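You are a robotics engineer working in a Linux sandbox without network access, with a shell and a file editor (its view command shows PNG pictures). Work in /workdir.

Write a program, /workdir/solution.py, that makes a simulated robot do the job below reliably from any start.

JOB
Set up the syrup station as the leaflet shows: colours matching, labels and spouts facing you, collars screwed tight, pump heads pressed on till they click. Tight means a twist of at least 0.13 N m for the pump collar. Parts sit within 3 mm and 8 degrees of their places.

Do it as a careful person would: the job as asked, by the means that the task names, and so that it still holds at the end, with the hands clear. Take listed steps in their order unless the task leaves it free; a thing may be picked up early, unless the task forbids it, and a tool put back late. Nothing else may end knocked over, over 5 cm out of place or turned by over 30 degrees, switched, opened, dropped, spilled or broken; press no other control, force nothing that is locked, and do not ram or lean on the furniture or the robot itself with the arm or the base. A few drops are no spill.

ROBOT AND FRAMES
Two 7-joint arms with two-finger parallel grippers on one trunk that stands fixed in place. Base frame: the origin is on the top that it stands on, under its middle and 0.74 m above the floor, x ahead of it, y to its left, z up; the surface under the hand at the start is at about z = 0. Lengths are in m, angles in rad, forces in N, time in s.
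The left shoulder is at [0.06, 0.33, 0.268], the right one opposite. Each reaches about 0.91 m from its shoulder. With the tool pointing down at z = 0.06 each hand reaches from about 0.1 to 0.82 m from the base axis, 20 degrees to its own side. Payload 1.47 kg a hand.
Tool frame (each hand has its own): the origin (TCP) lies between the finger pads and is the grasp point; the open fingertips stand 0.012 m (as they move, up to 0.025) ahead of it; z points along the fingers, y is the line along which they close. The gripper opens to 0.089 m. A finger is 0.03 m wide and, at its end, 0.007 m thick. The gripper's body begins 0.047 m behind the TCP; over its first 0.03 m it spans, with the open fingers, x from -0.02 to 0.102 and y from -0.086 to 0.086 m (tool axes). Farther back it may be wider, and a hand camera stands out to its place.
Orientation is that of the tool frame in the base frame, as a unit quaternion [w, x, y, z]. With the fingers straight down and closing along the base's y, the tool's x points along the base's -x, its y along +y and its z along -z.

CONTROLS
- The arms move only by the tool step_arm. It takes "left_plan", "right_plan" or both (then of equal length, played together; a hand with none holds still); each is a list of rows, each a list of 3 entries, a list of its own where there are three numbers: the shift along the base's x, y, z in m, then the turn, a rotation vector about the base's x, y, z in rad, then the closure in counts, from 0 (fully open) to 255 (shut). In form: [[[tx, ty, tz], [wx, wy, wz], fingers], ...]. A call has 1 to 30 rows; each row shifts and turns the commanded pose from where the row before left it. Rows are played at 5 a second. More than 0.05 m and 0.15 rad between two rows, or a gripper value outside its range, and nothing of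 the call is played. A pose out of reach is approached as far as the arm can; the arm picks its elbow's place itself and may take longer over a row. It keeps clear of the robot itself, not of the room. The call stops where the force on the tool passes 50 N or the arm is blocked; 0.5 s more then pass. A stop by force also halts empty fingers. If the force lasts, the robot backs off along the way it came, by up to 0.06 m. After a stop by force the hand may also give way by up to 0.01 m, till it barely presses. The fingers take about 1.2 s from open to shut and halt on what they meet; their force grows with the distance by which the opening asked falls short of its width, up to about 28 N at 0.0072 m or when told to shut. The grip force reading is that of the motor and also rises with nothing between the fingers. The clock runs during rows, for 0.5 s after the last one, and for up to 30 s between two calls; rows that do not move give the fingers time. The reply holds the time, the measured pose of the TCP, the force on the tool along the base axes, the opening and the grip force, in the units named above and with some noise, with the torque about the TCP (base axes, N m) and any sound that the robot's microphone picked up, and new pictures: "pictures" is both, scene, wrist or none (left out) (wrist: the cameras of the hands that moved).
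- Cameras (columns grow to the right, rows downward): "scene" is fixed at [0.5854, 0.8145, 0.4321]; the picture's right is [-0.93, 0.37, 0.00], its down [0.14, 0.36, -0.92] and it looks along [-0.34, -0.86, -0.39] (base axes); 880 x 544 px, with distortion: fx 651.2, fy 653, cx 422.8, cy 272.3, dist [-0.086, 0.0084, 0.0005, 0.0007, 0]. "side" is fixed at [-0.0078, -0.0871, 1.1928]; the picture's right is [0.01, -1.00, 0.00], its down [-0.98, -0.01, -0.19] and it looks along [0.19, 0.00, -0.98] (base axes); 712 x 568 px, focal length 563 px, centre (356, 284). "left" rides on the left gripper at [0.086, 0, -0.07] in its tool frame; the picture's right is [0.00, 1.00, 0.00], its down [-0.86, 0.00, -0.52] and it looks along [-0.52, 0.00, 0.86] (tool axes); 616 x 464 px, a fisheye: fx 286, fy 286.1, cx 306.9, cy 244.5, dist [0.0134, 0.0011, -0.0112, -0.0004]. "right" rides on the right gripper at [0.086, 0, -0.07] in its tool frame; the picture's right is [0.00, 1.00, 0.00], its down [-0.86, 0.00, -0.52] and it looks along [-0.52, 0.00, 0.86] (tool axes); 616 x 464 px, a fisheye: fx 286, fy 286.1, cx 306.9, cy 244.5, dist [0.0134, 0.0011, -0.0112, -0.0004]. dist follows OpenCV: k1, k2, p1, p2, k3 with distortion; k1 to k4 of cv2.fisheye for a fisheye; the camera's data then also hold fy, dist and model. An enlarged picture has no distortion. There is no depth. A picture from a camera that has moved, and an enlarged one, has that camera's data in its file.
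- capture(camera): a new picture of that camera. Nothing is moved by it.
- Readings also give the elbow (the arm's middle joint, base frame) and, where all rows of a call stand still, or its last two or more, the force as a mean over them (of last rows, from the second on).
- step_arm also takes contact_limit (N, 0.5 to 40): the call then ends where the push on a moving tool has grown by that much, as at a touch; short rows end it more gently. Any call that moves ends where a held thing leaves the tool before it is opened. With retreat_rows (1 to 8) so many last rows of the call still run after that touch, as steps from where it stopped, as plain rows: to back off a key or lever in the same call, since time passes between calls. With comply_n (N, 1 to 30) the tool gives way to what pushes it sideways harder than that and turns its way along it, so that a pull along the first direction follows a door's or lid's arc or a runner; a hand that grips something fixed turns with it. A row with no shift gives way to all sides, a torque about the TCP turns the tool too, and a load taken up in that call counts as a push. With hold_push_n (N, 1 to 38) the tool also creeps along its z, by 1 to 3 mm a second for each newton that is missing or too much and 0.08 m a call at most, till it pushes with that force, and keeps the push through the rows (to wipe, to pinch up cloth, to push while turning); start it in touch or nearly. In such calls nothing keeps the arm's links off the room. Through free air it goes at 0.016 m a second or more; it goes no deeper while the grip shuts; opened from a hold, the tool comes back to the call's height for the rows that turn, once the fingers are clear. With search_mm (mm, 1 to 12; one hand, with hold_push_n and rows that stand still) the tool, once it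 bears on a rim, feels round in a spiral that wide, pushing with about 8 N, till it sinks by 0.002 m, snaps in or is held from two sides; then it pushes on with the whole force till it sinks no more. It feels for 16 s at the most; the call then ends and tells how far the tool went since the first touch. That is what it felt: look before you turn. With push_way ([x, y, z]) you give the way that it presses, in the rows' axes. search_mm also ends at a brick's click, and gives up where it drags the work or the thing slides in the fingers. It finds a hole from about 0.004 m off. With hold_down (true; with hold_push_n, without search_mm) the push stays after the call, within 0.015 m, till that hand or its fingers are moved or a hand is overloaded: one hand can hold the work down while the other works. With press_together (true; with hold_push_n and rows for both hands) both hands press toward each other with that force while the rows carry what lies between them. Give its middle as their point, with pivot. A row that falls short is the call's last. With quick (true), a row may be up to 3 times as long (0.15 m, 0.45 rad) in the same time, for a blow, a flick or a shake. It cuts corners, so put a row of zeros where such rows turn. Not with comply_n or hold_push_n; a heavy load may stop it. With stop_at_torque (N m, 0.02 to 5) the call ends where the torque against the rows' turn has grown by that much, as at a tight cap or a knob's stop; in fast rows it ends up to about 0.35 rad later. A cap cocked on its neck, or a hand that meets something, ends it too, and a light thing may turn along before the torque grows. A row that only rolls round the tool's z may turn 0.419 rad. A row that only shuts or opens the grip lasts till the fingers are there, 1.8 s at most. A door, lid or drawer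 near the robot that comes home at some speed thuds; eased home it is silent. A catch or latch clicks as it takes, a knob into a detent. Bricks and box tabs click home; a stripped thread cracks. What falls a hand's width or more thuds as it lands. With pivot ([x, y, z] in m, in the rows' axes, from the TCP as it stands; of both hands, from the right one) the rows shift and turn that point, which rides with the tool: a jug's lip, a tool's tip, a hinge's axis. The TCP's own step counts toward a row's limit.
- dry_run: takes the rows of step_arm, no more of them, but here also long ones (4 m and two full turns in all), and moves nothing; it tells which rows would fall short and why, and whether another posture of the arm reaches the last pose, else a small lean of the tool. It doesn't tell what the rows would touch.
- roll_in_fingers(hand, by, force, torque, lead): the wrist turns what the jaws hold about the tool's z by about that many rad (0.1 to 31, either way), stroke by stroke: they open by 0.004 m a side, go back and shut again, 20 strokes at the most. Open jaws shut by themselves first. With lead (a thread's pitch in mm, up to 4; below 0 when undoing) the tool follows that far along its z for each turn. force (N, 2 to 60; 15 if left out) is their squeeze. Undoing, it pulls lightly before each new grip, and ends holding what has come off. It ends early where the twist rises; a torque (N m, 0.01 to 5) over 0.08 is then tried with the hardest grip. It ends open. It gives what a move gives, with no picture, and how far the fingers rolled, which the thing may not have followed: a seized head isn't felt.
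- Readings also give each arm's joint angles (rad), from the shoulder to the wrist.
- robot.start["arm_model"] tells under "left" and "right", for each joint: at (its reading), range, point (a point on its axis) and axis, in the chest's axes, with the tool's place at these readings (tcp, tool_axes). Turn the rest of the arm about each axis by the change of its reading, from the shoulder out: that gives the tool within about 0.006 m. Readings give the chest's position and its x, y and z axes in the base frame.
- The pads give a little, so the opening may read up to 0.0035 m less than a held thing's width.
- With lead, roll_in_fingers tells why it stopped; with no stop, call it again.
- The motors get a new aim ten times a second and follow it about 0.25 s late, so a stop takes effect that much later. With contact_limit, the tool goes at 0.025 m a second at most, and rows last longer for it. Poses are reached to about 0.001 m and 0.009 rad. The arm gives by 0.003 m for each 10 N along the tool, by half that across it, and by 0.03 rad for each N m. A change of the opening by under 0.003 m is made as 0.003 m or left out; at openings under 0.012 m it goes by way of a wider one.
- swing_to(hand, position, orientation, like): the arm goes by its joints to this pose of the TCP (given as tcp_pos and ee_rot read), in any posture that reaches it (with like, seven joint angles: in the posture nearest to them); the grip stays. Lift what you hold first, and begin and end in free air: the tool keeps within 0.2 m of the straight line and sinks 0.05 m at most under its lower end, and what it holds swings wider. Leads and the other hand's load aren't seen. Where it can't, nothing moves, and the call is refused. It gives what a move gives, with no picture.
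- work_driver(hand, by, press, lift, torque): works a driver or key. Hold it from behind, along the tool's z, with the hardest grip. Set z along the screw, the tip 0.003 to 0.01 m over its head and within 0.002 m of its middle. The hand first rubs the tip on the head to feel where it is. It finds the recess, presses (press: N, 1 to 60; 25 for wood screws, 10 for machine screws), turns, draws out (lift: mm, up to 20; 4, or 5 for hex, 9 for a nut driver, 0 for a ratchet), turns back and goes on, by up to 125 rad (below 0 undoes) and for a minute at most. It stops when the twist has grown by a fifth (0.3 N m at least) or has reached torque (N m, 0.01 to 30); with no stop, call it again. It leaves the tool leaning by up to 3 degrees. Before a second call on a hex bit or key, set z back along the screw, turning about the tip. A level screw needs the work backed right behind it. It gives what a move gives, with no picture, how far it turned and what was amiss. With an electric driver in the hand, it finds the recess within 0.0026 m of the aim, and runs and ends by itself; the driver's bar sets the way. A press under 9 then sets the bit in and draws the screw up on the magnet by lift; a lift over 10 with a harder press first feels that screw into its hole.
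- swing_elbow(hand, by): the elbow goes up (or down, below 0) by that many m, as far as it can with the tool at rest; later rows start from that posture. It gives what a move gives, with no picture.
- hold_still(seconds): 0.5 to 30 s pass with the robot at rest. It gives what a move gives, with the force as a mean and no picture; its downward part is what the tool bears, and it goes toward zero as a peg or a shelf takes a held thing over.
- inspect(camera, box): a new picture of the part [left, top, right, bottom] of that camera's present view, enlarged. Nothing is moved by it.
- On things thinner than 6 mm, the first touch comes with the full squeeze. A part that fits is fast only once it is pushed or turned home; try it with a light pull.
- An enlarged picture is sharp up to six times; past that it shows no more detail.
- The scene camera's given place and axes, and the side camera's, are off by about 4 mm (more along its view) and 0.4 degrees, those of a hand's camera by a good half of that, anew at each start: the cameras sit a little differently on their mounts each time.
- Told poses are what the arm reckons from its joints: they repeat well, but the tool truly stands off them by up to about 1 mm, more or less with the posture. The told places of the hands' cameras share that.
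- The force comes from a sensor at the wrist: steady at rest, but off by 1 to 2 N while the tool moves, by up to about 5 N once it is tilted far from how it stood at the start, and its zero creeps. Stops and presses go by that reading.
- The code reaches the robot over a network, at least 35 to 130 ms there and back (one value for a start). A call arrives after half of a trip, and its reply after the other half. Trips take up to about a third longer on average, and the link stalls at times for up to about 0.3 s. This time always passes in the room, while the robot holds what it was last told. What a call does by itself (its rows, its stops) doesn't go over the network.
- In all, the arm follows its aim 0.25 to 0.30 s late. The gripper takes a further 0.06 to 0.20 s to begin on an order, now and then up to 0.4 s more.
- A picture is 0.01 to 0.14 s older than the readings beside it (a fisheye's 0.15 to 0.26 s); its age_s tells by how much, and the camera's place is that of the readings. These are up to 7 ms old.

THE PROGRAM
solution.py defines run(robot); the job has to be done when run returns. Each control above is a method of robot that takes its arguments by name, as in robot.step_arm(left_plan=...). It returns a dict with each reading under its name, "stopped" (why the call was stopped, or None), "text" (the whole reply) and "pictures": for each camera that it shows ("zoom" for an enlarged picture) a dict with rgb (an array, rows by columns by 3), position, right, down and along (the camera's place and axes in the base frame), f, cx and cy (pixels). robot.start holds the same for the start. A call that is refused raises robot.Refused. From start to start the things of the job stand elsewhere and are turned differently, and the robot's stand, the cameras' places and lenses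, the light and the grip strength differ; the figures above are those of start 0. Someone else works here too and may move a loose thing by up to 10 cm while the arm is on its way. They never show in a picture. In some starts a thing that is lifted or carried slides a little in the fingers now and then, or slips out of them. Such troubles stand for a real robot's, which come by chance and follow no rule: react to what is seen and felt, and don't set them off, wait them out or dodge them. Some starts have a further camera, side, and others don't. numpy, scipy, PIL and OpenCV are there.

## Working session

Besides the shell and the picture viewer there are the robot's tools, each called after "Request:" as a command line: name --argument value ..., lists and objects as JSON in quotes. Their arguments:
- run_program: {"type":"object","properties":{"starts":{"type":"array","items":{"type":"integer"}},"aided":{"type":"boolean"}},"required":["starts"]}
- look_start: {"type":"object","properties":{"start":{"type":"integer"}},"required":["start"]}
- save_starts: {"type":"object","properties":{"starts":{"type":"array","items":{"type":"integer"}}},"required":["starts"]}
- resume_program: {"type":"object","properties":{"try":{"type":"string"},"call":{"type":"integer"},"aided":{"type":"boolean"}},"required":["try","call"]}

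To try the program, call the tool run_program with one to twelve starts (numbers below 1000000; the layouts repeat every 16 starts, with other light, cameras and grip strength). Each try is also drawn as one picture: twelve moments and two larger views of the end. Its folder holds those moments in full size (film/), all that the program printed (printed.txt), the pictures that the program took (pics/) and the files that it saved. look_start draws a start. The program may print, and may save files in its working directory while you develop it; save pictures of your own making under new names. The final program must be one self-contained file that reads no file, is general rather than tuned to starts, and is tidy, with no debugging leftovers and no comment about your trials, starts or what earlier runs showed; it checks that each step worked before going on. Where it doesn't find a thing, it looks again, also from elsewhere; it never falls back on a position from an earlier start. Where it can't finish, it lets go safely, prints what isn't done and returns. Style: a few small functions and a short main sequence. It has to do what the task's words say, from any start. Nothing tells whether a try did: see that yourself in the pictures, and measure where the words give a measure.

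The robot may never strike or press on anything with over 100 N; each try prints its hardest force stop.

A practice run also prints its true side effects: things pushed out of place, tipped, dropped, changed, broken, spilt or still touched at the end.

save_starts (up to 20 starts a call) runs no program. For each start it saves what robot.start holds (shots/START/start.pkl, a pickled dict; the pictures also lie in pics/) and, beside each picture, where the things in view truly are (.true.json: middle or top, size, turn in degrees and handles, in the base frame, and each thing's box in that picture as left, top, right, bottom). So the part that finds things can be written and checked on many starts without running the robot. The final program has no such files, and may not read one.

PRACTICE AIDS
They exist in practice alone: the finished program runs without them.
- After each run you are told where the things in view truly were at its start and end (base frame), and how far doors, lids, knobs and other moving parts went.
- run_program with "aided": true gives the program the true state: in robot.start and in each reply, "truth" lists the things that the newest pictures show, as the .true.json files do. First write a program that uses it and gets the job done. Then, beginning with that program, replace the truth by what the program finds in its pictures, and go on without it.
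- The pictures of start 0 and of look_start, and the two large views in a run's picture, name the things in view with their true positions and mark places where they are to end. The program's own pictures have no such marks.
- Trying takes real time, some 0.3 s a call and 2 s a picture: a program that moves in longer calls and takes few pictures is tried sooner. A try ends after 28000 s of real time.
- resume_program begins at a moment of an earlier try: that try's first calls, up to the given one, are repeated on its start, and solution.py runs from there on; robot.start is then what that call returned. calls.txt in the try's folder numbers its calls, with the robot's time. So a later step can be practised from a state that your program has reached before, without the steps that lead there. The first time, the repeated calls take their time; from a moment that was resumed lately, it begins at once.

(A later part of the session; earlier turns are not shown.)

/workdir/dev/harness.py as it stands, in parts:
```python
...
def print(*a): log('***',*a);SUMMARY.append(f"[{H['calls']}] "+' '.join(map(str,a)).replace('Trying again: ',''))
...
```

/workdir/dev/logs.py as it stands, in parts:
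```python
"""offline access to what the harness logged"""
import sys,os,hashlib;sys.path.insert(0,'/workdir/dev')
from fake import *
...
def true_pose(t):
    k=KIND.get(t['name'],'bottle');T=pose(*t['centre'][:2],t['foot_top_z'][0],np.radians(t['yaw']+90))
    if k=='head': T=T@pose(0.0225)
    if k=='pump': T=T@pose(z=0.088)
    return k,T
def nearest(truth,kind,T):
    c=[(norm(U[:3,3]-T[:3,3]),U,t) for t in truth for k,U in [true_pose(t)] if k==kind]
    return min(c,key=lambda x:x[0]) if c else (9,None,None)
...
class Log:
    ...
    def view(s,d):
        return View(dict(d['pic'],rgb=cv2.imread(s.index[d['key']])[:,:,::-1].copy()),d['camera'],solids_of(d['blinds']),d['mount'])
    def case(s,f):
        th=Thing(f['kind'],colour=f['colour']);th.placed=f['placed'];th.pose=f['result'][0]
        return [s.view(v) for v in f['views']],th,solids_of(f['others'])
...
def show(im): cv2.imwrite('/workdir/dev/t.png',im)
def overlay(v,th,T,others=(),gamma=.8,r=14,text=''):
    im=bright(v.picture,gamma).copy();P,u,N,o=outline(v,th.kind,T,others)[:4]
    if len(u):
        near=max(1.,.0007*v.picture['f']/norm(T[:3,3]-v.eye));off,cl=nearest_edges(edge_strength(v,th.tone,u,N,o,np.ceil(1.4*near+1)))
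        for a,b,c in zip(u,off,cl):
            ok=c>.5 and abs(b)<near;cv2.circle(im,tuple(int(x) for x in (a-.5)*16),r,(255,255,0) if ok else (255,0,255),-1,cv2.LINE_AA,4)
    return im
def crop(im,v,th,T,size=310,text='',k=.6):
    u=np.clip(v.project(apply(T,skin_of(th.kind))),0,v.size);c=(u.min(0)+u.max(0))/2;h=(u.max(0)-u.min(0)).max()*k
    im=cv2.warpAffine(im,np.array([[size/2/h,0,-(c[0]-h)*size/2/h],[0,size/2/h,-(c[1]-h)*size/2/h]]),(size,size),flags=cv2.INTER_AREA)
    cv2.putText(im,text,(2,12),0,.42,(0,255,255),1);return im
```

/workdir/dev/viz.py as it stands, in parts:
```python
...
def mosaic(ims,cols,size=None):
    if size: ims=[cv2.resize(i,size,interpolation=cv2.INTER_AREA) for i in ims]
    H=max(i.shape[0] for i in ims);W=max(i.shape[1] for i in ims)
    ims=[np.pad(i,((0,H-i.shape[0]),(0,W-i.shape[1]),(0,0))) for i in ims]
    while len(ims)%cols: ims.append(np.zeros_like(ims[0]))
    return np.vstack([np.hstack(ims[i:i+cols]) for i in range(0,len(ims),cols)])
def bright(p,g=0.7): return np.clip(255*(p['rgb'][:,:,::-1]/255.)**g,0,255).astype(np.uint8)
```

Request:
run_program --starts '[0,1,3,14]' --aided true

```text
start 0: the program ran to its end; ended at 858 s after 513 calls; force stops 0; side effects: none; picture: runs/018_start0/film.png
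truly, at the start (base frame, m): drip pan middle [0.102, 0.213, 0.008], turned -178.0 degrees; drip grate middle [0.319, 0.293, 0.01], turned -101.0 degrees; small grenadine bottle middle [0.553, 0.224, 0.061], turned 163.0 degrees; syrup pump middle [0.323, -0.265, 0.076], turned -90.0 degrees; small mint bottle middle [0.423, 0.206, 0.061], turned 90.0 degrees; syrup pump middle [0.323, -0.34, 0.076], turned -90.0 degrees; small lemon bottle middle [0.456, 0.392, 0.061], turned -92.0 degrees; syrup pump middle [0.323, -0.415, 0.076], turned -90.0 degrees; pump collar middle [0.18, -0.16, 0.009], turned -141.0 degrees; pump head middle [0.205, -0.531, 0.014], turned -93.0 degrees; pump collar middle [0.126, 0.101, 0.009], turned 134.0 degrees; pump head middle [0.092, -0.161, 0.014], turned 129.0 degrees; pump collar middle [0.083, -0.065, 0.009], turned -30.0 degrees; pump head middle [0.406, -0.298, 0.014], turned -115.0 degrees; syrup rack middle [0.312, -0.05, 0.021], turned -90.0 degrees; leaflet middle [0.586, -0.1, 0.133], turned -91.0 degrees
truly, at the end (base frame, m): drip pan middle [0.269, -0.05, 0.018], turned -90.0 degrees; drip grate middle [0.268, -0.05, 0.024], turned -90.0 degrees; small grenadine bottle middle [0.553, 0.224, 0.061], turned 163.0 degrees; syrup pump middle [0.323, -0.265, 0.076], turned -90.0 degrees; small mint bottle middle [0.423, 0.206, 0.061], turned 90.0 degrees; syrup pump middle [0.323, -0.34, 0.076], turned -90.0 degrees; small lemon bottle middle [0.456, 0.392, 0.061], turned -92.0 degrees; syrup pump middle [0.323, -0.415, 0.076], turned -90.0 degrees; pump collar middle [0.18, -0.16, 0.009], turned -141.0 degrees; pump head middle [0.205, -0.531, 0.014], turned -93.0 degrees; pump collar middle [0.126, 0.101, 0.009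], turned 134.0 degrees; pump head middle [0.092, -0.161, 0.014], turned 129.0 degrees; pump collar middle [0.083, -0.065, 0.009], turned -30.0 degrees; pump head middle [0.406, -0.298, 0.014], turned -115.0 degrees
[85] there is no way to the pan | [153] the grate does not sit right | [233] not found: grate | [321] not found: grate | [416] not found: grate | [513] not found: grate

start 1: the program ran to its end; ended at 480 s after 274 calls; force stops 0; side effects: none; picture: runs/018_start1/film.png
truly, at the start (base frame, m): drip pan middle [0.519, 0.464, 0.008], turned -135.0 degrees; drip grate middle [0.35, 0.494, 0.01], turned -160.0 degrees; small grenadine bottle middle [0.53, 0.357, 0.061], turned 24.0 degrees; syrup pump middle [0.295, -0.023, 0.076], turned -133.0 degrees; small mint bottle middle [0.662, 0.24, 0.061], turned 69.0 degrees; syrup pump middle [0.244, -0.078, 0.076], turned -133.0 degrees; small lemon bottle middle [0.718, 0.367, 0.061], turned -122.0 degrees; syrup pump middle [0.192, -0.133, 0.076], turned -133.0 degrees; pump collar middle [0.209, 0.241, 0.009], turned -12.0 degrees; pump head middle [0.064, -0.138, 0.014], turned -60.0 degrees; pump collar middle [0.556, 0.142, 0.009], turned -148.0 degrees; pump head middle [0.133, -0.022, 0.024], turned -31.0 degrees; pump collar middle [0.063, 0.176, 0.009], turned 99.0 degrees; pump head middle [-0.02, 0.203, 0.014], turned -96.0 degrees; leaflet middle [0.574, -0.058, 0.133], turned -132.0 degrees; syrup rack middle [0.397, 0.168, 0.021], turned -135.0 degrees
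truly, at the end (base frame, m): drip pan middle [0.367, 0.2, 0.018], turned -135.0 degrees; drip grate middle [0.35, 0.494, 0.01], turned -160.0 degrees; small grenadine bottle middle [0.53, 0.357, 0.061], turned 24.0 degrees; syrup pump middle [0.295, -0.023, 0.076], turned -133.0 degrees; small mint bottle middle [0.662, 0.24, 0.061], turned 69.0 degrees; syrup pump middle [0.244, -0.078, 0.076], turned -133.0 degrees; small lemon bottle middle [0.718, 0.367, 0.061], turned -122.0 degrees; syrup pump middle [0.192, -0.133, 0.076], turned -133.0 degrees; pump collar middle [0.209, 0.241, 0.009], turned -12.0 degrees; pump head middle [0.064, -0.138, 0.014], turned -60.0 degrees; pump collar middle [0.556, 0.142, 0.009], turned -148.0 degrees; pump head middle [0.133, -0.022, 0.024], turned -31.0 degrees; pump collar middle [0.063, 0.176, 0.009], turned 99.0 degrees; pump head middle [-0.02, 0.203, 0.014], turned -96.0 degrees
[109] the left hand was stopped on its way down | [177] not found: pan | [267] the left arm can't make room | [269] there is no way to a place to look from | [272] there is no way to a place to look from | [274] there is no way to a place to look from

start 3: the program ran to its end; ended at 715 s after 514 calls; force stops 0; side effects: none; picture: runs/018_start3/film.png
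truly, at the start (base frame, m): drip pan middle [0.193, 0.282, 0.008], turned -91.0 degrees; drip grate middle [0.3, 0.341, 0.01], turned -100.0 degrees; small grenadine bottle middle [0.416, 0.273, 0.061], turned 19.0 degrees; syrup pump middle [0.356, -0.214, 0.076], turned -92.0 degrees; small mint bottle middle [0.039, 0.106, 0.061], turned -15.0 degrees; syrup pump middle [0.353, -0.289, 0.076], turned -92.0 degrees; small lemon bottle middle [0.548, 0.407, 0.061], turned 117.0 degrees; syrup pump middle [0.35, -0.364, 0.076], turned -92.0 degrees; pump collar middle [0.138, 0.016, 0.009], turned 52.0 degrees; pump head middle [0.362, -0.461, 0.014], turned -58.0 degrees; pump collar middle [0.432, -0.187, 0.009], turned 36.0 degrees; pump head middle [0.244, -0.262, 0.024], turned -78.0 degrees; pump collar middle [0.172, 0.095, 0.009], turned 30.0 degrees; pump head middle [0.464, 0.078, 0.014], turned 148.0 degrees; pump stand middle [0.288, -0.286, 0.05], turned -92.0 degrees; syrup rack middle [0.312, 0.0, 0.021], turned -90.0 degrees
truly, at the end (base frame, m): drip pan middle [0.268, 0.0, 0.018], turned 90.0 degrees; drip grate middle [0.268, 0.0, 0.024], turned 90.0 degrees; small grenadine bottle middle [0.347, 0.087, 0.071], turned -90.0 degrees; syrup pump middle [0.347, 0.087, 0.108], turned -62.0 degrees; small mint bottle middle [0.346, 0.001, 0.071], turned -90.0 degrees; syrup pump middle [0.346, 0.001, 0.108], turned -30.0 degrees; small lemon bottle middle [0.348, -0.088, 0.071], turned -90.0 degrees; syrup pump middle [0.348, -0.088, 0.108], turned -59.0 degrees; pump collar middle [0.138, 0.016, 0.009], turned 52.0 degrees; pump head middle [0.362, -0.461, 0.014], turned -58.0 degrees; pump collar middle [0.347, 0.087, 0.136], turned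 -55.0 degrees; pump head middle [0.244, -0.262, 0.024], turned -78.0 degrees; pump collar middle [0.346, 0.001, 0.136], turned 91.0 degrees; pump head middle [0.464, 0.078, 0.014], turned 148.0 degrees; syrup rack middle [0.312, 0.0, 0.021], turned -90.0 degrees; leaflet middle [0.629, -0.015, 0.133], turned -91.0 degrees
[84] there is no way to the pan | [146] the grate did not go into its place | [244] the green bottle did not go into its place | [458] the collar did not go into its place | [479] there is no room to handle the collar | [514] there is no room to handle the collar

start 14: the program ran to its end; ended at 964 s after 576 calls; force stops 0; side effects: none; picture: runs/018_start14/film.png
truly, at the start (base frame, m): drip pan middle [0.068, 0.554, 0.008], turned -113.0 degrees; drip grate middle [0.26, 0.564, 0.01], turned -88.0 degrees; small grenadine bottle middle [0.393, 0.516, 0.061], turned 130.0 degrees; syrup pump middle [0.323, 0.035, 0.076], turned -90.0 degrees; small mint bottle middle [0.455, 0.407, 0.061], turned 165.0 degrees; syrup pump middle [0.323, -0.04, 0.076], turned -90.0 degrees; small lemon bottle middle [0.527, 0.63, 0.061], turned 99.0 degrees; syrup pump middle [0.323, -0.115, 0.076], turned -90.0 degrees; pump collar middle [0.463, 0.233, 0.009], turned 97.0 degrees; pump head middle [0.198, -0.041, 0.024], turned 142.0 degrees; pump collar middle [0.108, 0.216, 0.009], turned 105.0 degrees; pump head middle [0.082, -0.072, 0.014], turned 36.0 degrees; pump collar middle [0.114, 0.108, 0.009], turned -128.0 degrees; pump head middle [0.442, 0.108, 0.014], turned 27.0 degrees; leaflet middle [0.611, 0.146, 0.133], turned -90.0 degrees; pump stand middle [0.258, -0.04, 0.05], turned -90.0 degrees
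truly, at the end (base frame, m): drip pan middle [0.269, 0.249, 0.018], turned 90.0 degrees; drip grate middle [0.268, 0.249, 0.024], turned 90.0 degrees; small grenadine bottle middle [0.347, 0.338, 0.071], turned -89.0 degrees; syrup pump middle [0.347, 0.337, 0.107], turned -29.0 degrees; small mint bottle middle [0.347, 0.25, 0.071], turned -90.0 degrees; syrup pump middle [0.348, 0.25, 0.108], turned -60.0 degrees; small lemon bottle middle [0.348, 0.162, 0.071], turned -90.0 degrees; syrup pump middle [0.348, 0.162, 0.108], turned -60.0 degrees; pump collar middle [0.463, 0.233, 0.009], turned 97.0 degrees; pump head middle [0.198, -0.041, 0.024], turned 143.0 degrees; pump collar middle [0.347, 0.338, 0.129], turned -1.0 degrees; pump head middle [0.082, -0.072, 0.014], turned 36.0 degrees; pump collar middle [0.114, 0.108, 0.009], turned -128.0 degrees; pump head middle [0.442, 0.108, 0.014], turned 27.0 degrees
[217] the green bottle is not where it was | [274] the green bottle is not where it was | [292] no longer in its place: green bottle | [314] no longer in its place: green bottle | [362] the green bottle did not go into its place | [574] there is no way to the collar
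```

```bash
cd /workdir && cut -c1-200 runs/018_start3/log.txt | sed -n '30,200p'
```

```text
[69 87s] read_label -> green bottle faces 2 found True  cpu 0.0
[70 87s] read_label -> yellow bottle faces 2 found True  cpu 0.0
[72 95s] choose_view -> left [139.9 -60.2 360.4] yaw 180 cpu 1.2
[75 96s] read_label -> green bottle faces 0 found True [-5] cpu 0.0
[75 96s] read_label -> yellow bottle faces 2 found True  cpu 0.0
[76 96s]   scan locate l red head ok 0.69 at [ 377.9 -452.4    0. ] moved [ 1.9 -0.6  0. ] err [-3.1 -3.4  0. ] -0.0deg  !!
[77 103s] choose_view -> left [500.3 180.6 359.7] yaw 45 cpu 1.0
[80 104s] read_label -> yellow bottle faces 0 found True [3] cpu 0.0
[80 104s] go_over pan r c0.8 pitch0 sw0.0 sh0 at [218.9 307.1  33.9]
[84 114s] *** Trying again: there is no way to the pan
[84 114s] ==== advance pan 7 cpu 26
[84 114s] go_over pan r c1.3 pitch0 sw-1.0 sh0 at [217.6 232.1  33.9]
[97 138s]   reach locate r pan ok 0.93 at [191.9 282.4   0. ] moved [-2.1 -0.2  0. ] err [-1.1  0.4  0. ] 0.5deg 
[101 144s] grip -> width 2.9 cpu 0.0
[103 147s] go_over pan r c0.0 pitch0 sw0.0 sh0 at [242.8  49.9  43.9]
[112 162s]   load pan 0.98 shift [ 0.5  0.1 -1.2] turn [-0.  -0.1 -0. ] width 2.9 err [-0.1  1.3  2.1] 0.4deg tilt 1
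[112 162s]   seat locate r rack ok 0.84 at [312.4   0.6   0. ] moved [1.5 1.3 0. ] err [0.4 0.6 0. ] 0.1deg 
[115 166s] step_arm stopped: stopped in row 7 (right hand): the force on the tool changed by as much as was asked; the commanded pose now lies on the row's line, as far along as the tool got heard: No
[115 166s] seat -> True force [-0.1  0.3  0.1] part [268.4   1.1  10.8] goal [268.4   0.6  10. ] cpu 0.2
[120 170s]   check locate r pan ok 0.93 at [267.5   0.2  10. ] moved [-0.8 -0.4  0. ] err [-0.5  0.2  0. ] -0.3deg 
[122 172s] ==== advance grate 6 cpu 29
[122 172s] go_over grate r c0.7 pitch0 sw0.0 sh5 at [295.4 307.5  37.8]
[130 185s]   reach locate r grate ok 0.77 at [299.2 341.9   0. ] moved [-2.5 -0.   0. ] err [-0.8  0.9  0. ] 0.3deg 
[134 191s] grip -> width 44.2 cpu 0.0
[136 194s] go_over grate r c0.0 pitch0 sw0.0 sh0 at [267.4 -34.8  56.3]
[143 204s]   load grate 0.83 shift [ 1.  -0.1  1.3] turn [ 0.   0.8 -0.1] width 44.2 err [-0.7  3.7  0.2] -0.1deg  !!
[143 204s]   seat locate r rack ok 0.89 at [311.9   0.9   0. ] moved [-0.5  0.3  0. ] err [-0.1  0.9  0. ] 0.2deg 
[146 208s] step_arm stopped: stopped in row 6 (right hand): the force on the tool changed by as much as was asked; the commanded pose now lies on the row's line, as far along as the tool got heard: No
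[146 208s] seat -> False force [-0.3  0.4  0.2] part [267.1  -0.   24.3] goal [267.1   0.4  14. ] cpu 0.2
[146 208s] *** Trying again: the grate did not go into its place
[148 211s] ==== advance grate 6 cpu 31
[148 211s] go_over grate r c0.5 pitch1 sw0.0 sh0 at [267.1  35.9  58.1]
[155 222s]   load grate 0.96 shift [-2.7  0.5 -0.5] turn [-0.1 -0.9 -0. ] width 44.2 err [-1.1  1.   2.7] -0.0deg tilt 1 !!
[155 222s]   seat locate r rack ok 0.88 at [311.6   1.1   0. ] moved [-0.3  0.2  0. ] err [-0.4  1.1  0. ] -0.2deg 
[158 225s]   load grate 0.93 shift [-0.1 -0.  -0.3] turn [ 0.  0. -0.] width 44.2 err [-1.1  1.8  1.2] 0.5deg 
[158 225s]   seat locate r rack ok 0.91 at [311.9   1.    0. ] moved [ 0.2 -0.1  0. ] err [-0.1  1.   0. ] -0.2deg 
[161 230s] seat -> True force [-0.1  0.  -0.6] part [267.1   1.2  17.7] goal [267.    0.8  14. ] cpu 0.5
[165 233s]   check locate r grate ok 0.69 at [267.1   1.5  14. ] moved [0.1 0.7 0. ] err [-0.9  1.5  0. ] -0.5deg 
[167 235s] ==== advance red bottle 3 cpu 32
[167 235s] go_over red bottle l c0.3 pitch0 sw0.0 sh0 at [417.8 272.8  87.1]
[182 262s]   reach locate l red bottle ok 0.64 at [413.5 274.    0. ] moved [-4.3  1.2  0. ] err [-2.5  1.   0. ] -1.1deg 
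[186 267s] grip -> width 56.0 cpu 0.0
[188 270s] go_over red bottle l c0.1 pitch0 sw0.0 sh0 at [347.5  88.9  97.1]
[196 280s]   load red bottle 0.55 shift [ 1.2 -0.5  0.2] turn [-0.3  0.6  0.1] width 56.0 err [0.2 1.  0.8] -0.4deg 
[197 280s]   seat locate l rack ok 0.56 at [312.2   0.1   0. ] moved [ 0.3 -0.9  0. ] err [0.2 0.1 0. ] -0.3deg 
[200 287s] step_arm stopped: stopped in row 20 (left hand): the force on the tool changed by as much as was asked; the commanded pose now lies on the row's line, as far along as the tool got heard: No
[200 287s] seat -> True force [ 0.1  0.  -5.4] part [347.6  88.6  11.3] goal [347.9  87.9  10. ] cpu 0.3
[205 291s]   check locate l red bottle ok 0.52 at [348.3  89.4  10. ] moved [0.4 1.5 0. ] err [ 1.3  2.4 -0. ] -1.6deg 
[207 294s] ==== advance green bottle 4 cpu 33
[207 294s] go_over green bottle r c0.4 pitch0 sw0.0 sh0 at [ 39.  110.1  87.1]
[223 321s]   reach locate r green bottle ok 0.54 at [ 39.8 105.6   0. ] moved [ 0.8 -4.5  0. ] err [ 0.8 -0.4  0. ] -2.6deg 
[227 327s] grip -> width 57.3 cpu 0.0
[229 330s] go_over green bottle r c0.1 pitch0 sw0.0 sh0 at [347.5  -0.1  97.1]
[237 340s]   load green bottle 0.59 shift [-2.1  0.3  5.9] turn [-0.2 -1.8  0.2] width 56.0 err [-0.  -3.3  1.5] -0.3deg tilt 1 !!
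[237 340s]   seat locate r rack ok 0.57 at [311.7   0.5   0. ] moved [-0.5  0.4  0. ] err [-0.3  0.5  0. ] -0.0deg 
[241 342s]   load green bottle 0.61 shift [0.4 0.  0.2] turn [-0.   0.1  0. ] width 56.0 err [-0.6 -1.   2. ] -0.6deg tilt 1
[241 342s]   seat locate r rack ok 0.62 at [311.5   0.7   0. ] moved [-0.2  0.1  0. ] err [-0.5  0.7  0. ] 0.0deg 
[244 346s] step_arm stopped: stopped in row 5 (right hand): the force on the tool changed by as much as was asked; the commanded pose now lies on the row's line, as far along as the tool got heard: No
[244 346s] seat -> False force [-0.5 -0.4 -4.8] part [346.9   0.5  41.2] goal [346.8   0.7  10. ] cpu 0.5
[244 346s] *** Trying again: the green bottle did not go into its place
[246 349s] ==== advance green bottle 4 cpu 35
[246 349s] go_over green bottle r c1.6 pitch2 sw0.0 sh0 at [346.8  -0.4 103.2]
[254 357s]   load green bottle 0.59 shift [ 0.1 -0.2  0.1] turn [-0. -0. -0.] width 56.0 err [-0.4 -1.6  0.9] 0.2deg 
[254 357s]   seat locate r rack ok 0.63 at [311.5   0.8   0. ] moved [0.1 0.1 0. ] err [-0.5  0.8  0. ] -0.0deg 
[257 364s] step_arm stopped: stopped in row 20 (right hand): the force on the tool changed by as much as was asked; the commanded pose now lies on the row's line, as far along as the tool got heard: N
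[257 364s] seat -> True force [-0.6 -0.5 -5.4] part [346.6  -0.4  11. ] goal [346.8   0.8  10. ] cpu 0.3
[262 368s]   check locate r green bottle ok 0.66 at [346.7   0.2  10. ] moved [-0.1 -0.5  0. ] err [-0.3 -0.8 -0. ] -0.2deg 
[264 370s] ==== advance yellow bottle 5 cpu 36
[264 370s] go_over yellow bottle l c0.4 pitch0 sw0.0 sh0 at [552.  405.7  87.1]
[280 398s]   reach locate l yellow bottle ok 0.59 at [548.1 405.1   0. ] moved [-3.9 -0.6  0. ] err [ 0.1 -1.9  0. ] 1.0deg 
[284 404s] grip -> width 56.0 cpu 0.0
[286 407s] go_over yellow bottle l c0.0 pitch0 sw0.0 sh0 at [346.8 -87.2  97.1]
[294 418s]   load yellow bottle 0.70 shift [ 0.7 -0.1  4.5] turn [-0.4 -0.4  0.4] width 56.0 err [0.4 1.3 1.2] -0.5deg tilt 1
[295 418s]   seat locate l rack ok 0.66 at [312.8   0.7   0. ] moved [ 1.3 -0.1  0. ] err [0.8 0.7 0. ] -0.1deg 
[299 420s]   load yellow bottle 0.69 shift [ 0.1 -0.  -0.1] turn [-0.   0.1  0. ] width 56.0 err [1.1 1.1 1.6] -0.1deg 
[300 420s]   seat locate l rack ok 0.75 at [312.9   1.    0. ] moved [0.1 0.3 0. ] err [0.9 1.  0. ] -0.0deg 
[303 428s] step_arm stopped: stopped in row 20 (left hand): the force on the tool changed by as much as was asked; the commanded pose now lies on the row's line, as far along as the tool got heard: No
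[303 428s] seat -> True force [ 0.4  0.  -5.7] part [348.3 -87.1  11.6] goal [348.2 -87.   10. ] cpu 0.6
[308 431s]   check locate l yellow bottle ok 0.67 at [349.  -86.2  10. ] moved [0.8 0.8 0. ] err [ 1.   1.8 -0. ] 0.0deg 
[310 434s] ==== advance pump 8 cpu 38
[310 434s] go_over pump l c0.0 pitch0 sw0.0 sh0 at [ 357.3 -215.9  130.7]
[319 443s]   reach locate l pump ok 0.90 at [ 357. -213.  100.] moved [-0.3  3.   0. ] err [1. 1. 0.] 
[323 451s] grip -> width 17.9 cpu 0.0
[325 455s] go_over pump l c0.0 pitch0 sw0.0 sh0 at [348.6  90.4 162.7]
[333 460s]   load pump 0.42 shift [ 0.  -0.   0.2] turn [-0.  -0.2  0. ] width 17.9 err [-5.9  3.2 -0. ]  !!
[334 460s]   seat locate l red bottle ok 0.86 at [346.8  88.1  10. ] moved [-1.8 -2.3  0. ] err [-0.2  1.1  0. ] -1.3deg 
[338 463s]   load pump 0.44 shift [-0.1 -0.1  0. ] turn [-0.  -0.2 -0. ] width 17.9 err [-4.8  2.7  0.2]  !!
[339 463s]   seat locate l red bottle ok 0.87 at [346.8  88.1  10. ] moved [-0.   0.1  0. ] err [-0.2  1.1  0. ] -1.3deg 
[343 473s] seat -> True force [-0.1  0.4  1.9] part [347.1  88.2 132.7] goal [346.8  88.1 132. ] cpu 0.5
[348 477s]   check locate l pump ok 0.73 at [347.2  88.8 132. ] moved [0.4 0.7 0. ] err [ 0.2  1.8 -0. ] 
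[350 480s] ==== advance pump 9 cpu 40
[350 480s] go_over pump r c0.6 pitch0 sw0.0 sh0 at [ 354.5 -290.9  130.7]
[364 504s]   reach locate r pump ok 0.94 at [ 353. -288.  100.] moved [-1.5  2.9  0. ] err [-0.  1.  0.] 
[368 512s] grip -> width 17.9 cpu 0.0
[370 517s] go_over pump r c0.0 pitch0 sw0.0 sh0 at [348.1   0.4 162.7]
[378 524s]   load pump 0.64 shift [-0.3 -0.   0.1] turn [-0.  -0.5 -0. ] width 17.9 err [-0.3  0.5  1.4] 
[379 524s]   seat locate r green bottle ok 0.80 at [346.5   1.3  10. ] moved [-1.6  0.8  0. ] err [-0.5  0.3 -0. ] 0.4deg 
[383 534s] step_arm stopped: stopped in row 2 (right hand): the force on the tool changed by as much as was asked; the commanded pose now lies on the row's line, as far along as the tool got heard: No
[383 534s] seat -> True force [-0.3 -0.2  0.2] part [346.6   1.  132.4] goal [346.5   1.3 132. ] cpu 0.2
[388 538s]   check locate r pump ok 0.85 at [346.2   1.2 132. ] moved [-0.3 -0.   0. ] err [-0.8  0.2 -0. ] 
[390 541s] ==== advance pump 10 cpu 43
[390 541s] go_over pump r c0.4 pitch0 sw0.0 sh0 at [ 351.7 -365.8  130.7]
[399 553s]   reach locate r pump ok 0.94 at [ 349.8 -363.1  100. ] moved [-1.9  2.8  0. ] err [-0.2  0.9  0. ] 
[403 561s] grip -> width 17.9 cpu 0.0
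[405 565s] go_over pump r c0.0 pitch0 sw0.0 sh0 at [349.  -86.2 162.7]
[413 573s]   load pump 0.54 shift [ 0.3 -0.   0.7] turn [-0.  -0.5 -0. ] width 17.9 err [-0.6  0.6  0. ] 
[414 573s]   seat locate r yellow bottle ok 0.95 at [347.  -87.7  10. ] moved [-2.  -1.4  0. ] err [-1.   0.3 -0. ] 0.6deg 
[418 575s]   load pump 0.55 shift [-0.   0.  -0.2] turn [0.  0.1 0. ] width 17.9 err [-0.8 -0.4  0. ] tilt 1
[419 575s]   seat locate r yellow bottle ok 0.93 at [347.  -87.7  10. ] moved [ 0. -0.  0.] err [-1.   0.3 -0. ] 0.9deg 
[423 586s] seat -> True force [-0.6  0.4  2. ] part [347.7 -87.6 132.1] goal [347.  -87.7 132. ] cpu 0.5
[428 590s]   check locate r pump ok 0.73 at [347.7 -87.5 132. ] moved [0.7 0.2 0. ] err [-0.3  0.5  0. ] 
[430 593s] ==== advance collar 14 cpu 45
[430 593s] go_over collar r c0.1 pitch0 sw0.0 sh0 at [ 429.5 -189.7   27.2]
[440 608s]   reach locate r collar ok 0.91 at [ 430.7 -186.2    0. ] moved [1.2 3.5 0. ] err [-1.3  0.8  0. ] 
[444 614s] grip -> width 35.5 cpu 0.0
[446 617s] go_over collar r c0.0 pitch0 sw0.0 sh0 at [347.2  88.8 154.2]
[454 622s]   load collar 0.98 shift [-0.   0.1 -1.2] turn [ 0.  -0.7 -0. ] width 35.5 err [-0.4  0.1  1.1] 
[455 622s]   seat locate r pump ok 0.77 at [346.9  87.6 132. ] moved [-0.3 -1.3  0. ] err [-0.1  0.6 -0. ] 
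[458 630s] step_arm stopped: stopped in row 25 (right hand): the force on the tool changed by as much as was asked; the commanded pose now lies on the row's line, as far along as the tool got heard: N
[458 630s] seat -> False force [-0.4  0.2 -0.4] part [346.8  88.1 132.7] goal [346.9  87.6 127. ] cpu 0.2
[458 630s] *** Trying again: the collar did not go into its place
[460 633s] ==== advance collar 14 cpu 49
[460 633s] go_over collar r c0.5 pitch1 sw0.0 sh0 at [347.   87.9 153. ]
[468 640s]   load collar 1.00 shift [-0.1  0.1 -0.4] turn [ 0.  -0.8 -0. ] width 35.5 err [-0.5  0.9  1.8] tilt 1
[469 640s]   seat locate r pump ok 0.75 at [346.8  88.3 132. ] moved [-0.1  0.7  0. ] err [-0.2  1.3 -0. ] 
[472 649s] step_arm stopped: stopped in row 26 (right hand): the force on the tool changed by as much as was asked; the commanded pose now lies on the row's line, as far along as the tool got heard: N
[472 649s] seat -> True force [-1.1 -0.6 -0.1] part [346.8  88.1 128.3] goal [346.8  88.3 127. ] cpu 0.3
[477 653s]   check locate r collar ok 0.82 at [346.3  88.6 127. ] moved [-0.5  0.3  0. ] err [-0.7  1.6 -0. ] 
[479 655s] go_over collar NONE
[479 655s] *** Trying again: there is no room to handle the collar
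[479 655s] ==== advance collar 15 cpu 62
[479 655s] go_over collar r c0.5 pitch0 sw0.0 sh0 at [170.8  96.   27.2]
[489 685s]   reach locate r collar ok 0.99 at [171.8  94.8   0. ] moved [ 1.1 -1.2  0. ] err [-0.2 -0.2  0. ] 
[493 691s] grip -> width 35.8 cpu 0.0
[495 694s] go_over collar r c0.4 pitch0 sw0.0 sh0 at [346.2   1.2 154.2]
[503 700s]   load collar 0.96 shift [-0.   0.1 -1.3] turn [-0. -1.  0.] width 35.8 err [0.  0.8 1.6] 
[504 700s]   seat locate r pump ok 0.84 at [346.6   1.3 132. ] moved [0.4 0.1 0. ] err [-0.4  0.3 -0. ] 
[507 709s] step_arm stopped: stopped in row 26 (right hand): the force on the tool changed by as much as was asked; the commanded pose now lies on the row's line, as far along as the tool got heard: N
[507 709s] seat -> True force [-1.  -0.1  0. ] part [346.5   1.  127.8] goal [346.6   1.3 127. ] cpu 0.3
[512 713s]   check locate r collar ok 0.88 at [346.5   0.8 127. ] moved [-0.1 -0.5  0. ] err [ 0.5 -0.2 -0. ] 
[514 715s] go_over collar NONE
[514 715s] *** Trying again: there is no room to handle the collar
[514 715s] ==== advance collar 16 cpu 80
[514 715s] stop asked
[514 715s] end cpu 80
```

```bash
cd /workdir && f(){ sed -e 's/the force on the tool changed by.*heard: N.*//' -e 's/ cpu [0-9.]*$//' | cut -c1-230; }; echo START0; grep -v read_label runs/018_start0/log.txt | awk -F'[[ ]' '$2>=80 && $2<=160' | f; echo START1;  grep -v read_label runs/018_start1/log.txt | awk -F'[[ ]' '$2>=85 && $2<=112' | f
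```

```text
START0
[82 121s] choose_view -> right [ 259.8 -420.6  359.2] yaw -90
[85 122s]   scan locate r red head ok 1.00 at [ 226.6 -532.8    0. ] moved [-0.  -0.1  0. ] err [-0.9 -0.6  0. ] -0.3deg 
[85 122s] go_over pan r c0.9 pitch0 sw0.0 sh0 at [127.  190.8  33.9]
[85 122s] *** Trying again: there is no way to the pan
[85 122s] ==== advance pan 7
[85 122s] go_over pan r c1.0 pitch0 sw0.0 sh0 at [179.8 242.3  33.9]
[95 144s]   reach locate r pan ok 0.96 at [101.1 213.6   0. ] moved [ 0.2 -0.6  0. ] err [-0.9  0.6  0. ] 0.3deg 
[99 150s] grip -> width 2.7
[101 153s] go_over pan r c0.0 pitch0 sw0.0 sh0 at [243.   30.5  43.9]
[109 164s]   load pan 0.97 shift [ 0.8  0.1 -0.6] turn [-0.  -0.1 -0.1] width 2.7 err [0.7 0.5 1.2] -0.1deg tilt 1
[110 164s]   seat locate r rack ok 0.85 at [312.5 -50.5   0. ] moved [ 1.2 -0.9  0. ] err [ 0.5 -0.5  0. ] -0.3deg 
[114 166s]   load pan 0.97 shift [0.5 0.  0.2] turn [-0.   0.3 -0. ] width 2.7 err [0.1 0.4 1. ] -0.0deg tilt 1
[115 166s]   seat locate r rack ok 0.91 at [312.5 -50.6   0. ] moved [ 0. -0.  0.] err [ 0.5 -0.6  0. ] -0.3deg 
[118 171s] step_arm stopped: stopped in row 7 (right hand): 
[118 171s] seat -> True force [0.  0.4 0.1] part [268.8 -49.9  10.9] goal [268.5 -50.3  10. ]
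[123 174s]   check locate r pan ok 0.97 at [268.  -50.7  10. ] moved [-0.5 -0.3  0. ] err [-1.  -0.7  0. ] -0.3deg 
[125 177s] ==== advance grate 6
[125 177s] go_over grate r c0.4 pitch0 sw0.0 sh5 at [318.7 294.3  37.8]
[133 190s]   reach locate r grate ok 0.72 at [318.5 293.4   0. ] moved [-0.2 -0.8  0. ] err [-0.5  0.4  0. ] 0.3deg 
[137 195s] grip -> width 44.1
[139 199s] go_over grate r c0.1 pitch0 sw0.0 sh0 at [268.  -50.7  56.3]
[146 208s]   load grate 0.83 shift [-1.8 -0.   0.4] turn [ 0.  -0.2 -0.1] width 44.1 err [ 0.1 -0.6  1.4] 0.5deg 
[146 208s]   seat locate r rack ok 0.91 at [312.4 -50.3   0. ] moved [-0.1  0.2  0. ] err [ 0.4 -0.3  0. ] -0.1deg 
[149 213s] seat -> True force [ 0.   0.  -0.4] part [267.9 -50.6  18. ] goal [267.9 -50.6  14. ]
[153 217s]   check locate r grate NO 0.59 at [267.9 -44.6  14. ] moved [-0.  6.  0.] err [-0.1  5.4  0. ] -0.1deg  !!
[153 217s] *** Trying again: the grate does not sit right
[155 220s] ==== advance grate 6
[158 226s] choose_view -> right [259.5 180.5 360.1] yaw -45
START1
[91 122s]   reach locate l pan ok 0.95 at [518.8 464.    0. ] moved [-0.7  0.6  0. ] err [-0.2  0.   0. ] -0.4deg 
[95 128s] grip -> width 2.9
[97 131s] go_over pan l c0.5 pitch0 sw0.0 sh0 at [366.7 234.4  43.9]
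[104 141s]   load pan 0.63 shift [-1.   0.3 -2.9] turn [-0.1 -0.2  0.5] width 3.1 err [ 2.  -3.7 32.8] 0.4deg tilt 19 !!
[104 141s]   seat locate l rack ok 0.80 at [397.7 167.3   0. ] moved [ 0.3 -1.   0. ] err [ 0.7 -0.7  0. ] 0.0deg 
[107 144s]   load pan 0.61 shift [-0.1  0.  -0.5] turn [-0.  -0.2 -0.1] width 3.1 err [ 1.  -3.8 30.9] 0.1deg tilt 17 !!
[107 144s]   seat locate l rack ok 0.90 at [397.5 167.5   0. ] moved [-0.2  0.2  0. ] err [ 0.5 -0.5  0. ] 0.0deg 
[109 146s] step_arm stopped: stopped in row 5 (left hand): the held thing left the tool; the commanded pose is now the measured one heard: None [array([0.3, 0.5, 0.5])] 
[109 146s] *** Trying again: the left hand was stopped on its way down
[111 149s] ==== advance pan 7
```

```bash
cd /workdir && f(){ sed -e 's/the force on the tool changed by.*heard: N.*//' -e 's/ cpu [0-9.]*$//' | cut -c1-200; }; echo START14; grep -v read_label runs/018_start14/log.txt | awk -F'[[ ]' '$2>=195 && $2<=365 || $2>540' | f
```

```text
START14
[197 321s]   load red bottle 0.58 shift [0.1 0.  0.2] turn [-0.   0.1  0. ] width 55.9 err [ 0.2 -0.5  2.6] -0.2deg tilt 1
[198 321s]   seat locate l rack ok 0.71 at [311.8 249.4   0. ] moved [-0.2  0.1  0. ] err [-0.2 -0.6  0. ] -0.1deg 
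[201 329s] step_arm stopped: stopped in row 20 (left hand): 
[201 329s] seat -> True force [-0.3  0.2 -4.3] part [346.5 336.9  12.4] goal [347.2 337.3  10. ]
[206 332s]   check locate l red bottle ok 0.57 at [346.7 336.2  10. ] moved [-0.5 -1.1  0. ] err [-1.3 -1.8 -0. ] -1.0deg 
[208 335s] ==== advance green bottle 4
[208 335s] go_over green bottle l c0.7 pitch0 sw0.0 sh0 at [456.6 408.3  87.1]
[217 351s]   reach locate l green bottle NO 0.43 at [453.9 408.5   0. ] moved [-2.7  0.2  0. ] err [-1.1  1.5  0. ] -2.7deg 
[217 351s] *** Trying again: the green bottle is not where it was
[219 354s] ==== advance yellow bottle 5
[222 355s]   scan locate l green bottle ok 0.57 at [454.7 407.9   0. ] moved [-0.  -0.4  0. ] err [-0.3  0.9  0. ] 0.8deg 
[223 361s] choose_view -> left [259.6 539.9 360. ] yaw 45
[226 362s] go_over yellow bottle l c0.3 pitch0 sw0.0 sh0 at [527.1 630.5  87.1]
[235 377s]   reach locate l yellow bottle ok 0.69 at [527.  628.9   0. ] moved [-0.1 -1.6  0. ] err [ 0.  -1.1  0. ] -1.1deg 
[239 383s] grip -> width 56.4
[241 386s] go_over yellow bottle l c0.2 pitch0 sw0.0 sh0 at [346.9 161.3  97.1]
[249 399s]   load yellow bottle 0.76 shift [ 1.8 -0.5 -0.4] turn [ 0.1  2.2 -0.1] width 56.4 err [ 0.5 -0.3  1. ] -0.7deg 
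[250 399s]   seat locate l rack ok 0.72 at [313.4 250.2   0. ] moved [1.6 0.8 0. ] err [1.4 0.2 0. ] -0.0deg 
[254 402s]   load yellow bottle 0.75 shift [-0.1  0.1 -0. ] turn [ 0. -0.  0.] width 56.4 err [0.6 1.7 2.5] -1.1deg tilt 2 !!
[255 402s]   seat locate l rack ok 0.79 at [313.  250.4   0. ] moved [-0.3  0.2  0. ] err [1.  0.4 0. ] -0.0deg 
[258 409s] step_arm stopped: stopped in row 20 (left hand): 
[258 409s] seat -> True force [-0.4  0.2 -2.9] part [348.7 162.   12.1] goal [348.3 162.4  10. ]
[263 413s]   check locate l yellow bottle ok 0.70 at [348.9 163.2  10. ] moved [0.6 0.8 0. ] err [0.9 1.2 0. ] 0.7deg 
[265 416s] ==== advance green bottle 4
[265 416s] go_over green bottle l c0.7 pitch0 sw0.0 sh0 at [454.7 407.9  87.1]
[274 432s]   reach locate l green bottle NO 0.44 at [453.5 408.6   0. ] moved [-1.2  0.8  0. ] err [-1.5  1.6  0. ] -0.9deg 
[274 432s] *** Trying again: the green bottle is not where it was
[276 434s] ==== advance green bottle 4
[279 436s]   scan locate l green bottle ok 0.50 at [454.7 407.8   0. ] moved [ 0.  -0.3  0. ] err [-0.3  0.8  0. ] 2.0deg 
[280 442s] choose_view -> left [499.8 301.3 360.4] yaw -45
[284 450s] choose_view -> left [261.6 539.7 360.1] yaw 45
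[287 451s] go_over green bottle l c1.5 pitch0 sw0.0 sh0 at [454.7 407.8  87.1]
[292 460s]   review locate l green bottle NO 0.47 at [455.9 406.7   0. ] moved [ 1.1 -1.1  0. ] err [ 0.9 -0.3  0. ] 1.2deg 
[292 460s] *** Trying again: no longer in its place: green bottle
[292 460s] ==== advance green bottle 4
[295 462s]   scan locate l green bottle NO 0.46 at [455.8 406.6   0. ] moved [-0.   0.1  0. ] err [ 0.8 -0.4  0. ] 3.8deg 
[296 469s] choose_view -> left [259.4 180.3 360.3] yaw -0
[299 470s]   scan locate l green bottle NO 0.35 at [463.3 421.5   0. ] moved [-1.3 -0.1  0. ] err [ 8.3 14.5  0. ] 0.3deg  !!
[301 478s] choose_view -> left [259.8 540.  360.2] yaw -90
[304 480s]   scan locate l green bottle ok 0.52 at [456.3 406.2   0. ] moved [-0.2 -0.4  0. ] err [ 1.3 -0.8  0. ] -0.9deg 
[306 488s] choose_view -> left [499.7 179.7 359.7] yaw -0
[309 489s] go_over green bottle l c2.3 pitch0 sw0.0 sh0 at [456.3 406.2  87.1]
[314 499s]   review locate l green bottle NO 0.45 at [455.8 407.5   0. ] moved [-0.5  1.3  0. ] err [0.8 0.5 0. ] -1.6deg 
[314 499s] *** Trying again: no longer in its place: green bottle
[314 499s] ==== advance green bottle 4
[317 508s] choose_view -> left [379.7  60.1 360.4] yaw 0
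[320 509s]   scan locate l green bottle NO 0.44 at [456.3 408.1   0. ] moved [0.4 0.2 0. ] err [1.3 1.1 0. ] 7.3deg 
[322 517s] choose_view -> left [259.6 539.9 360. ] yaw 45
[325 518s]   scan locate l green bottle NO 0.42 at [455.1 405.8   0. ] moved [-0.1 -0.1  0. ] err [ 0.1 -1.2  0. ] 9.5deg 
[327 527s] choose_view -> left [140.5 -59.3 359.7] yaw -180
[331 538s] choose_view -> left [501.3 658.2 360.3] yaw 0
[334 539s]   scan locate l green bottle ok 0.56 at [453.8 406.7   0. ] moved [ 1.4 -0.4  0. ] err [-1.2 -0.3  0. ] -1.7deg 
[335 539s] go_over green bottle l c2.8 pitch0 sw0.0 sh0 at [453.8 406.7  87.1]
[344 557s]   reach locate l green bottle ok 0.54 at [454.5 405.8   0. ] moved [ 0.6 -0.9  0. ] err [-0.5 -1.2  0. ] 0.6deg 
[348 563s] grip -> width 56.4
[350 566s] go_over green bottle l c1.4 pitch0 sw-0.5 sh0 at [348.3 250.4  97.1]
[359 582s]   load green bottle 0.65 shift [-0.7 -0.3 -1. ] turn [ 0.1 -0.5 -0.1] width 56.4 err [ 2.9 -0.4  1.4] 1.0deg  !!
[359 582s]   seat locate l rack ok 0.96 at [312.5 249.3   0. ] moved [-0.5 -1.1  0. ] err [ 0.5 -0.7  0. ] 0.1deg 
[362 586s] step_arm stopped: stopped in row 5 (left hand): 
[362 586s] seat -> False force [-0.6  0.4 -3.8] part [347.5 249.4  42.5] goal [347.8 249.3  10. ]
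[362 586s] *** Trying again: the green bottle did not go into its place
[364 588s] ==== advance green bottle 4
[364 588s] go_over green bottle l c3.0 pitch1 sw-0.5 sh0 at [347.9 249.5  96.1]
[544 859s]   check locate r collar ok 0.95 at [348.1 338.  127. ] moved [-0.1  0.   0. ] err [ 2.1  1.  -0. ] 
[546 862s] go_over collar l c0.3 pitch0 sw0.0 sh0 at [348.1 338.  154.2]
[564 892s]   reach locate l collar ok 0.88 at [345.5 338.  127. ] moved [-2.7 -0.   0. ] err [-0.5  1.  -0. ] 
[568 948s] roll_in_fingers stopped: the twist at the wrist rose to the torque asked for heard: None [] 
[571 956s] ==== advance collar 15
[571 956s] go_over collar r c0.2 pitch0 sw0.0 sh0 at [113.5 108.4  27.2]
[574 964s] *** Trying again: there is no way to the collar
[574 964s] ==== advance collar 16
[574 964s] stop asked
[574 964s] end
```

```bash
cd /workdir && export OMP_NUM_THREADS=1 && cat > /tmp/a.py <<'E'
import sys;sys.path.insert(0,'/workdir/dev')
from logs import *
L=Log('018_start1')
ims=[]
for e in L.events:
    if 88<=e['call']<=112:
        v=L.view(e['view']);im=bright(v.picture,.8).copy();cv2.putText(im,f"{e['call']} {e['who']}",(4,16),0,.6,(0,255,255),2);ims.append(im)
        print(e['call'],e['who'],[(t['centre'],t['tilt'],t['foot_top_z']) for t in e['truth'] if t['name']=='drip pan'])
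show(mosaic(ims[:4],2))
E
python /tmp/a.py; sed -n 90,112p runs/018_start1/calls.txt | cut -c1-160
```

```text
91 reach [([0.519, 0.464, 0.008], 0, [0.0, 0.016])]
101 review [([0.364, 0.204, 0.159], 22, [0.132, 0.185])]
104 seat [([0.365, 0.203, 0.034], 19, [0.01, 0.059])]
107 seat [([0.366, 0.202, 0.033], 17, [0.01, 0.055])]
90 122.5 s hold_still
91 122.5 s capture
92 123.5 s step_arm
93 125.1 s step_arm
94 126.5 s step_arm
95 127.9 s step_arm
96 129.3 s step_arm
97 131.1 s step_arm
98 133.5 s swing_to
99 133.5 s dry_run
100 134.6 s hold_still
101 134.6 s capture
102 140.2 s step_arm
103 141.3 s hold_still
104 141.3 s capture
105 143.1 s step_arm
106 144.2 s hold_still
107 144.2 s capture
108 145.2 s step_arm
109 146.5 s step_arm
110 147.7 s step_arm
111 149.4 s step_arm
112 150.5 s hold_still
```

View /workdir/dev/t.png

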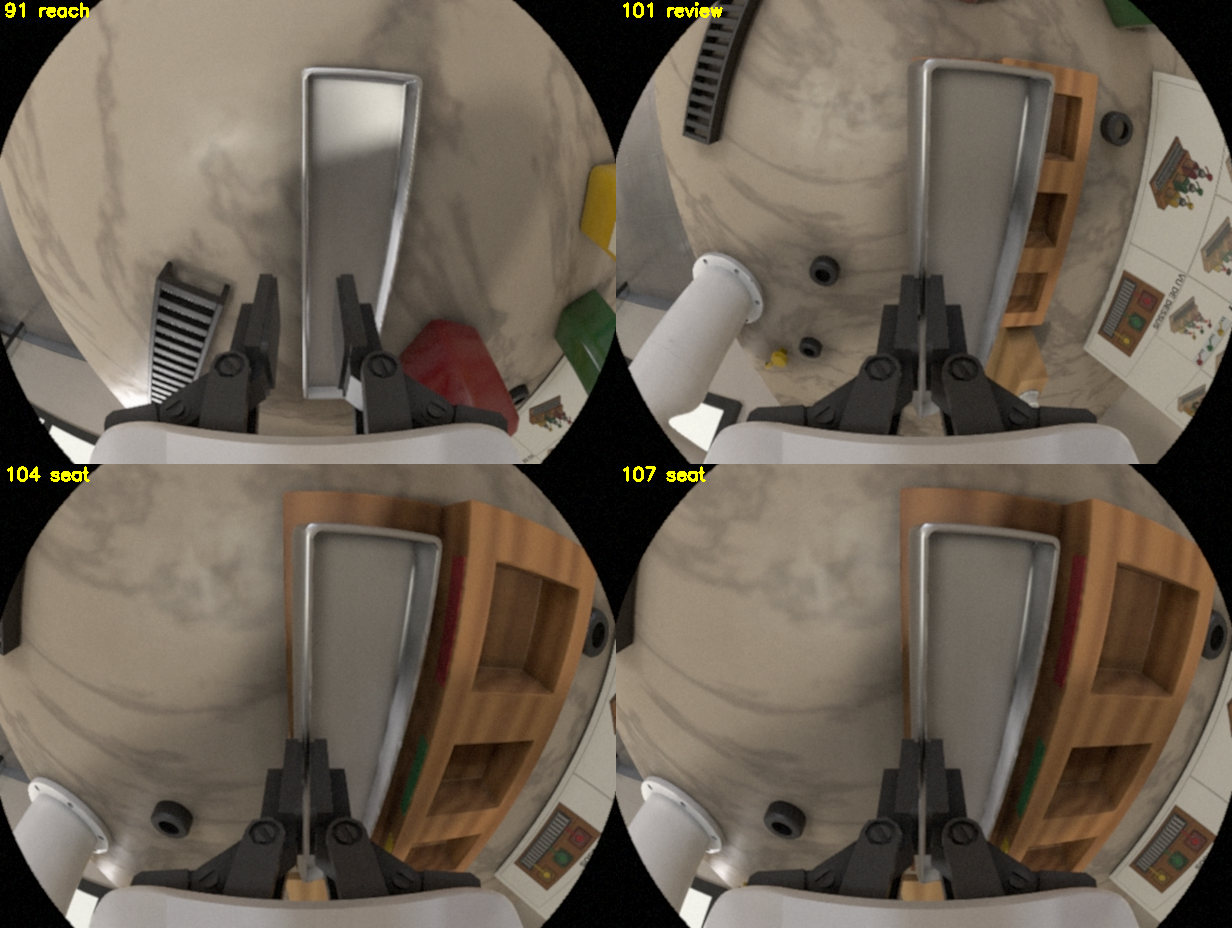

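```bash
cd /workdir && export OMP_NUM_THREADS=1 && cat > /tmp/a.py <<'E'
import sys;sys.path.insert(0,'/workdir/dev')
from logs import *
ims=[]
for run,calls in (('018_start14',(217,274,359,249)),('018_start3',(182,237,205,280))):
    L=Log(run)
    for c in calls:
        f=[f for f in L.fits if f['call']==c and f['kind']=='bottle'][-1]
        vs,th,oth=L.case(f);d,U,t=nearest(f['truth'],'bottle',th.pose)
        T=U if t['tilt']==0 and 'measure_load' not in f['who'] else th.pose
        ims.append(crop(overlay(vs[0],th,T,oth,r=20),vs[0],th,T,400,f"{c} {f['who'][:4][-1]} {f['result'][1]:.2f}",.55))
show(mosaic(ims,4))
E
python /tmp/a.py
```

```text
(no output)
```

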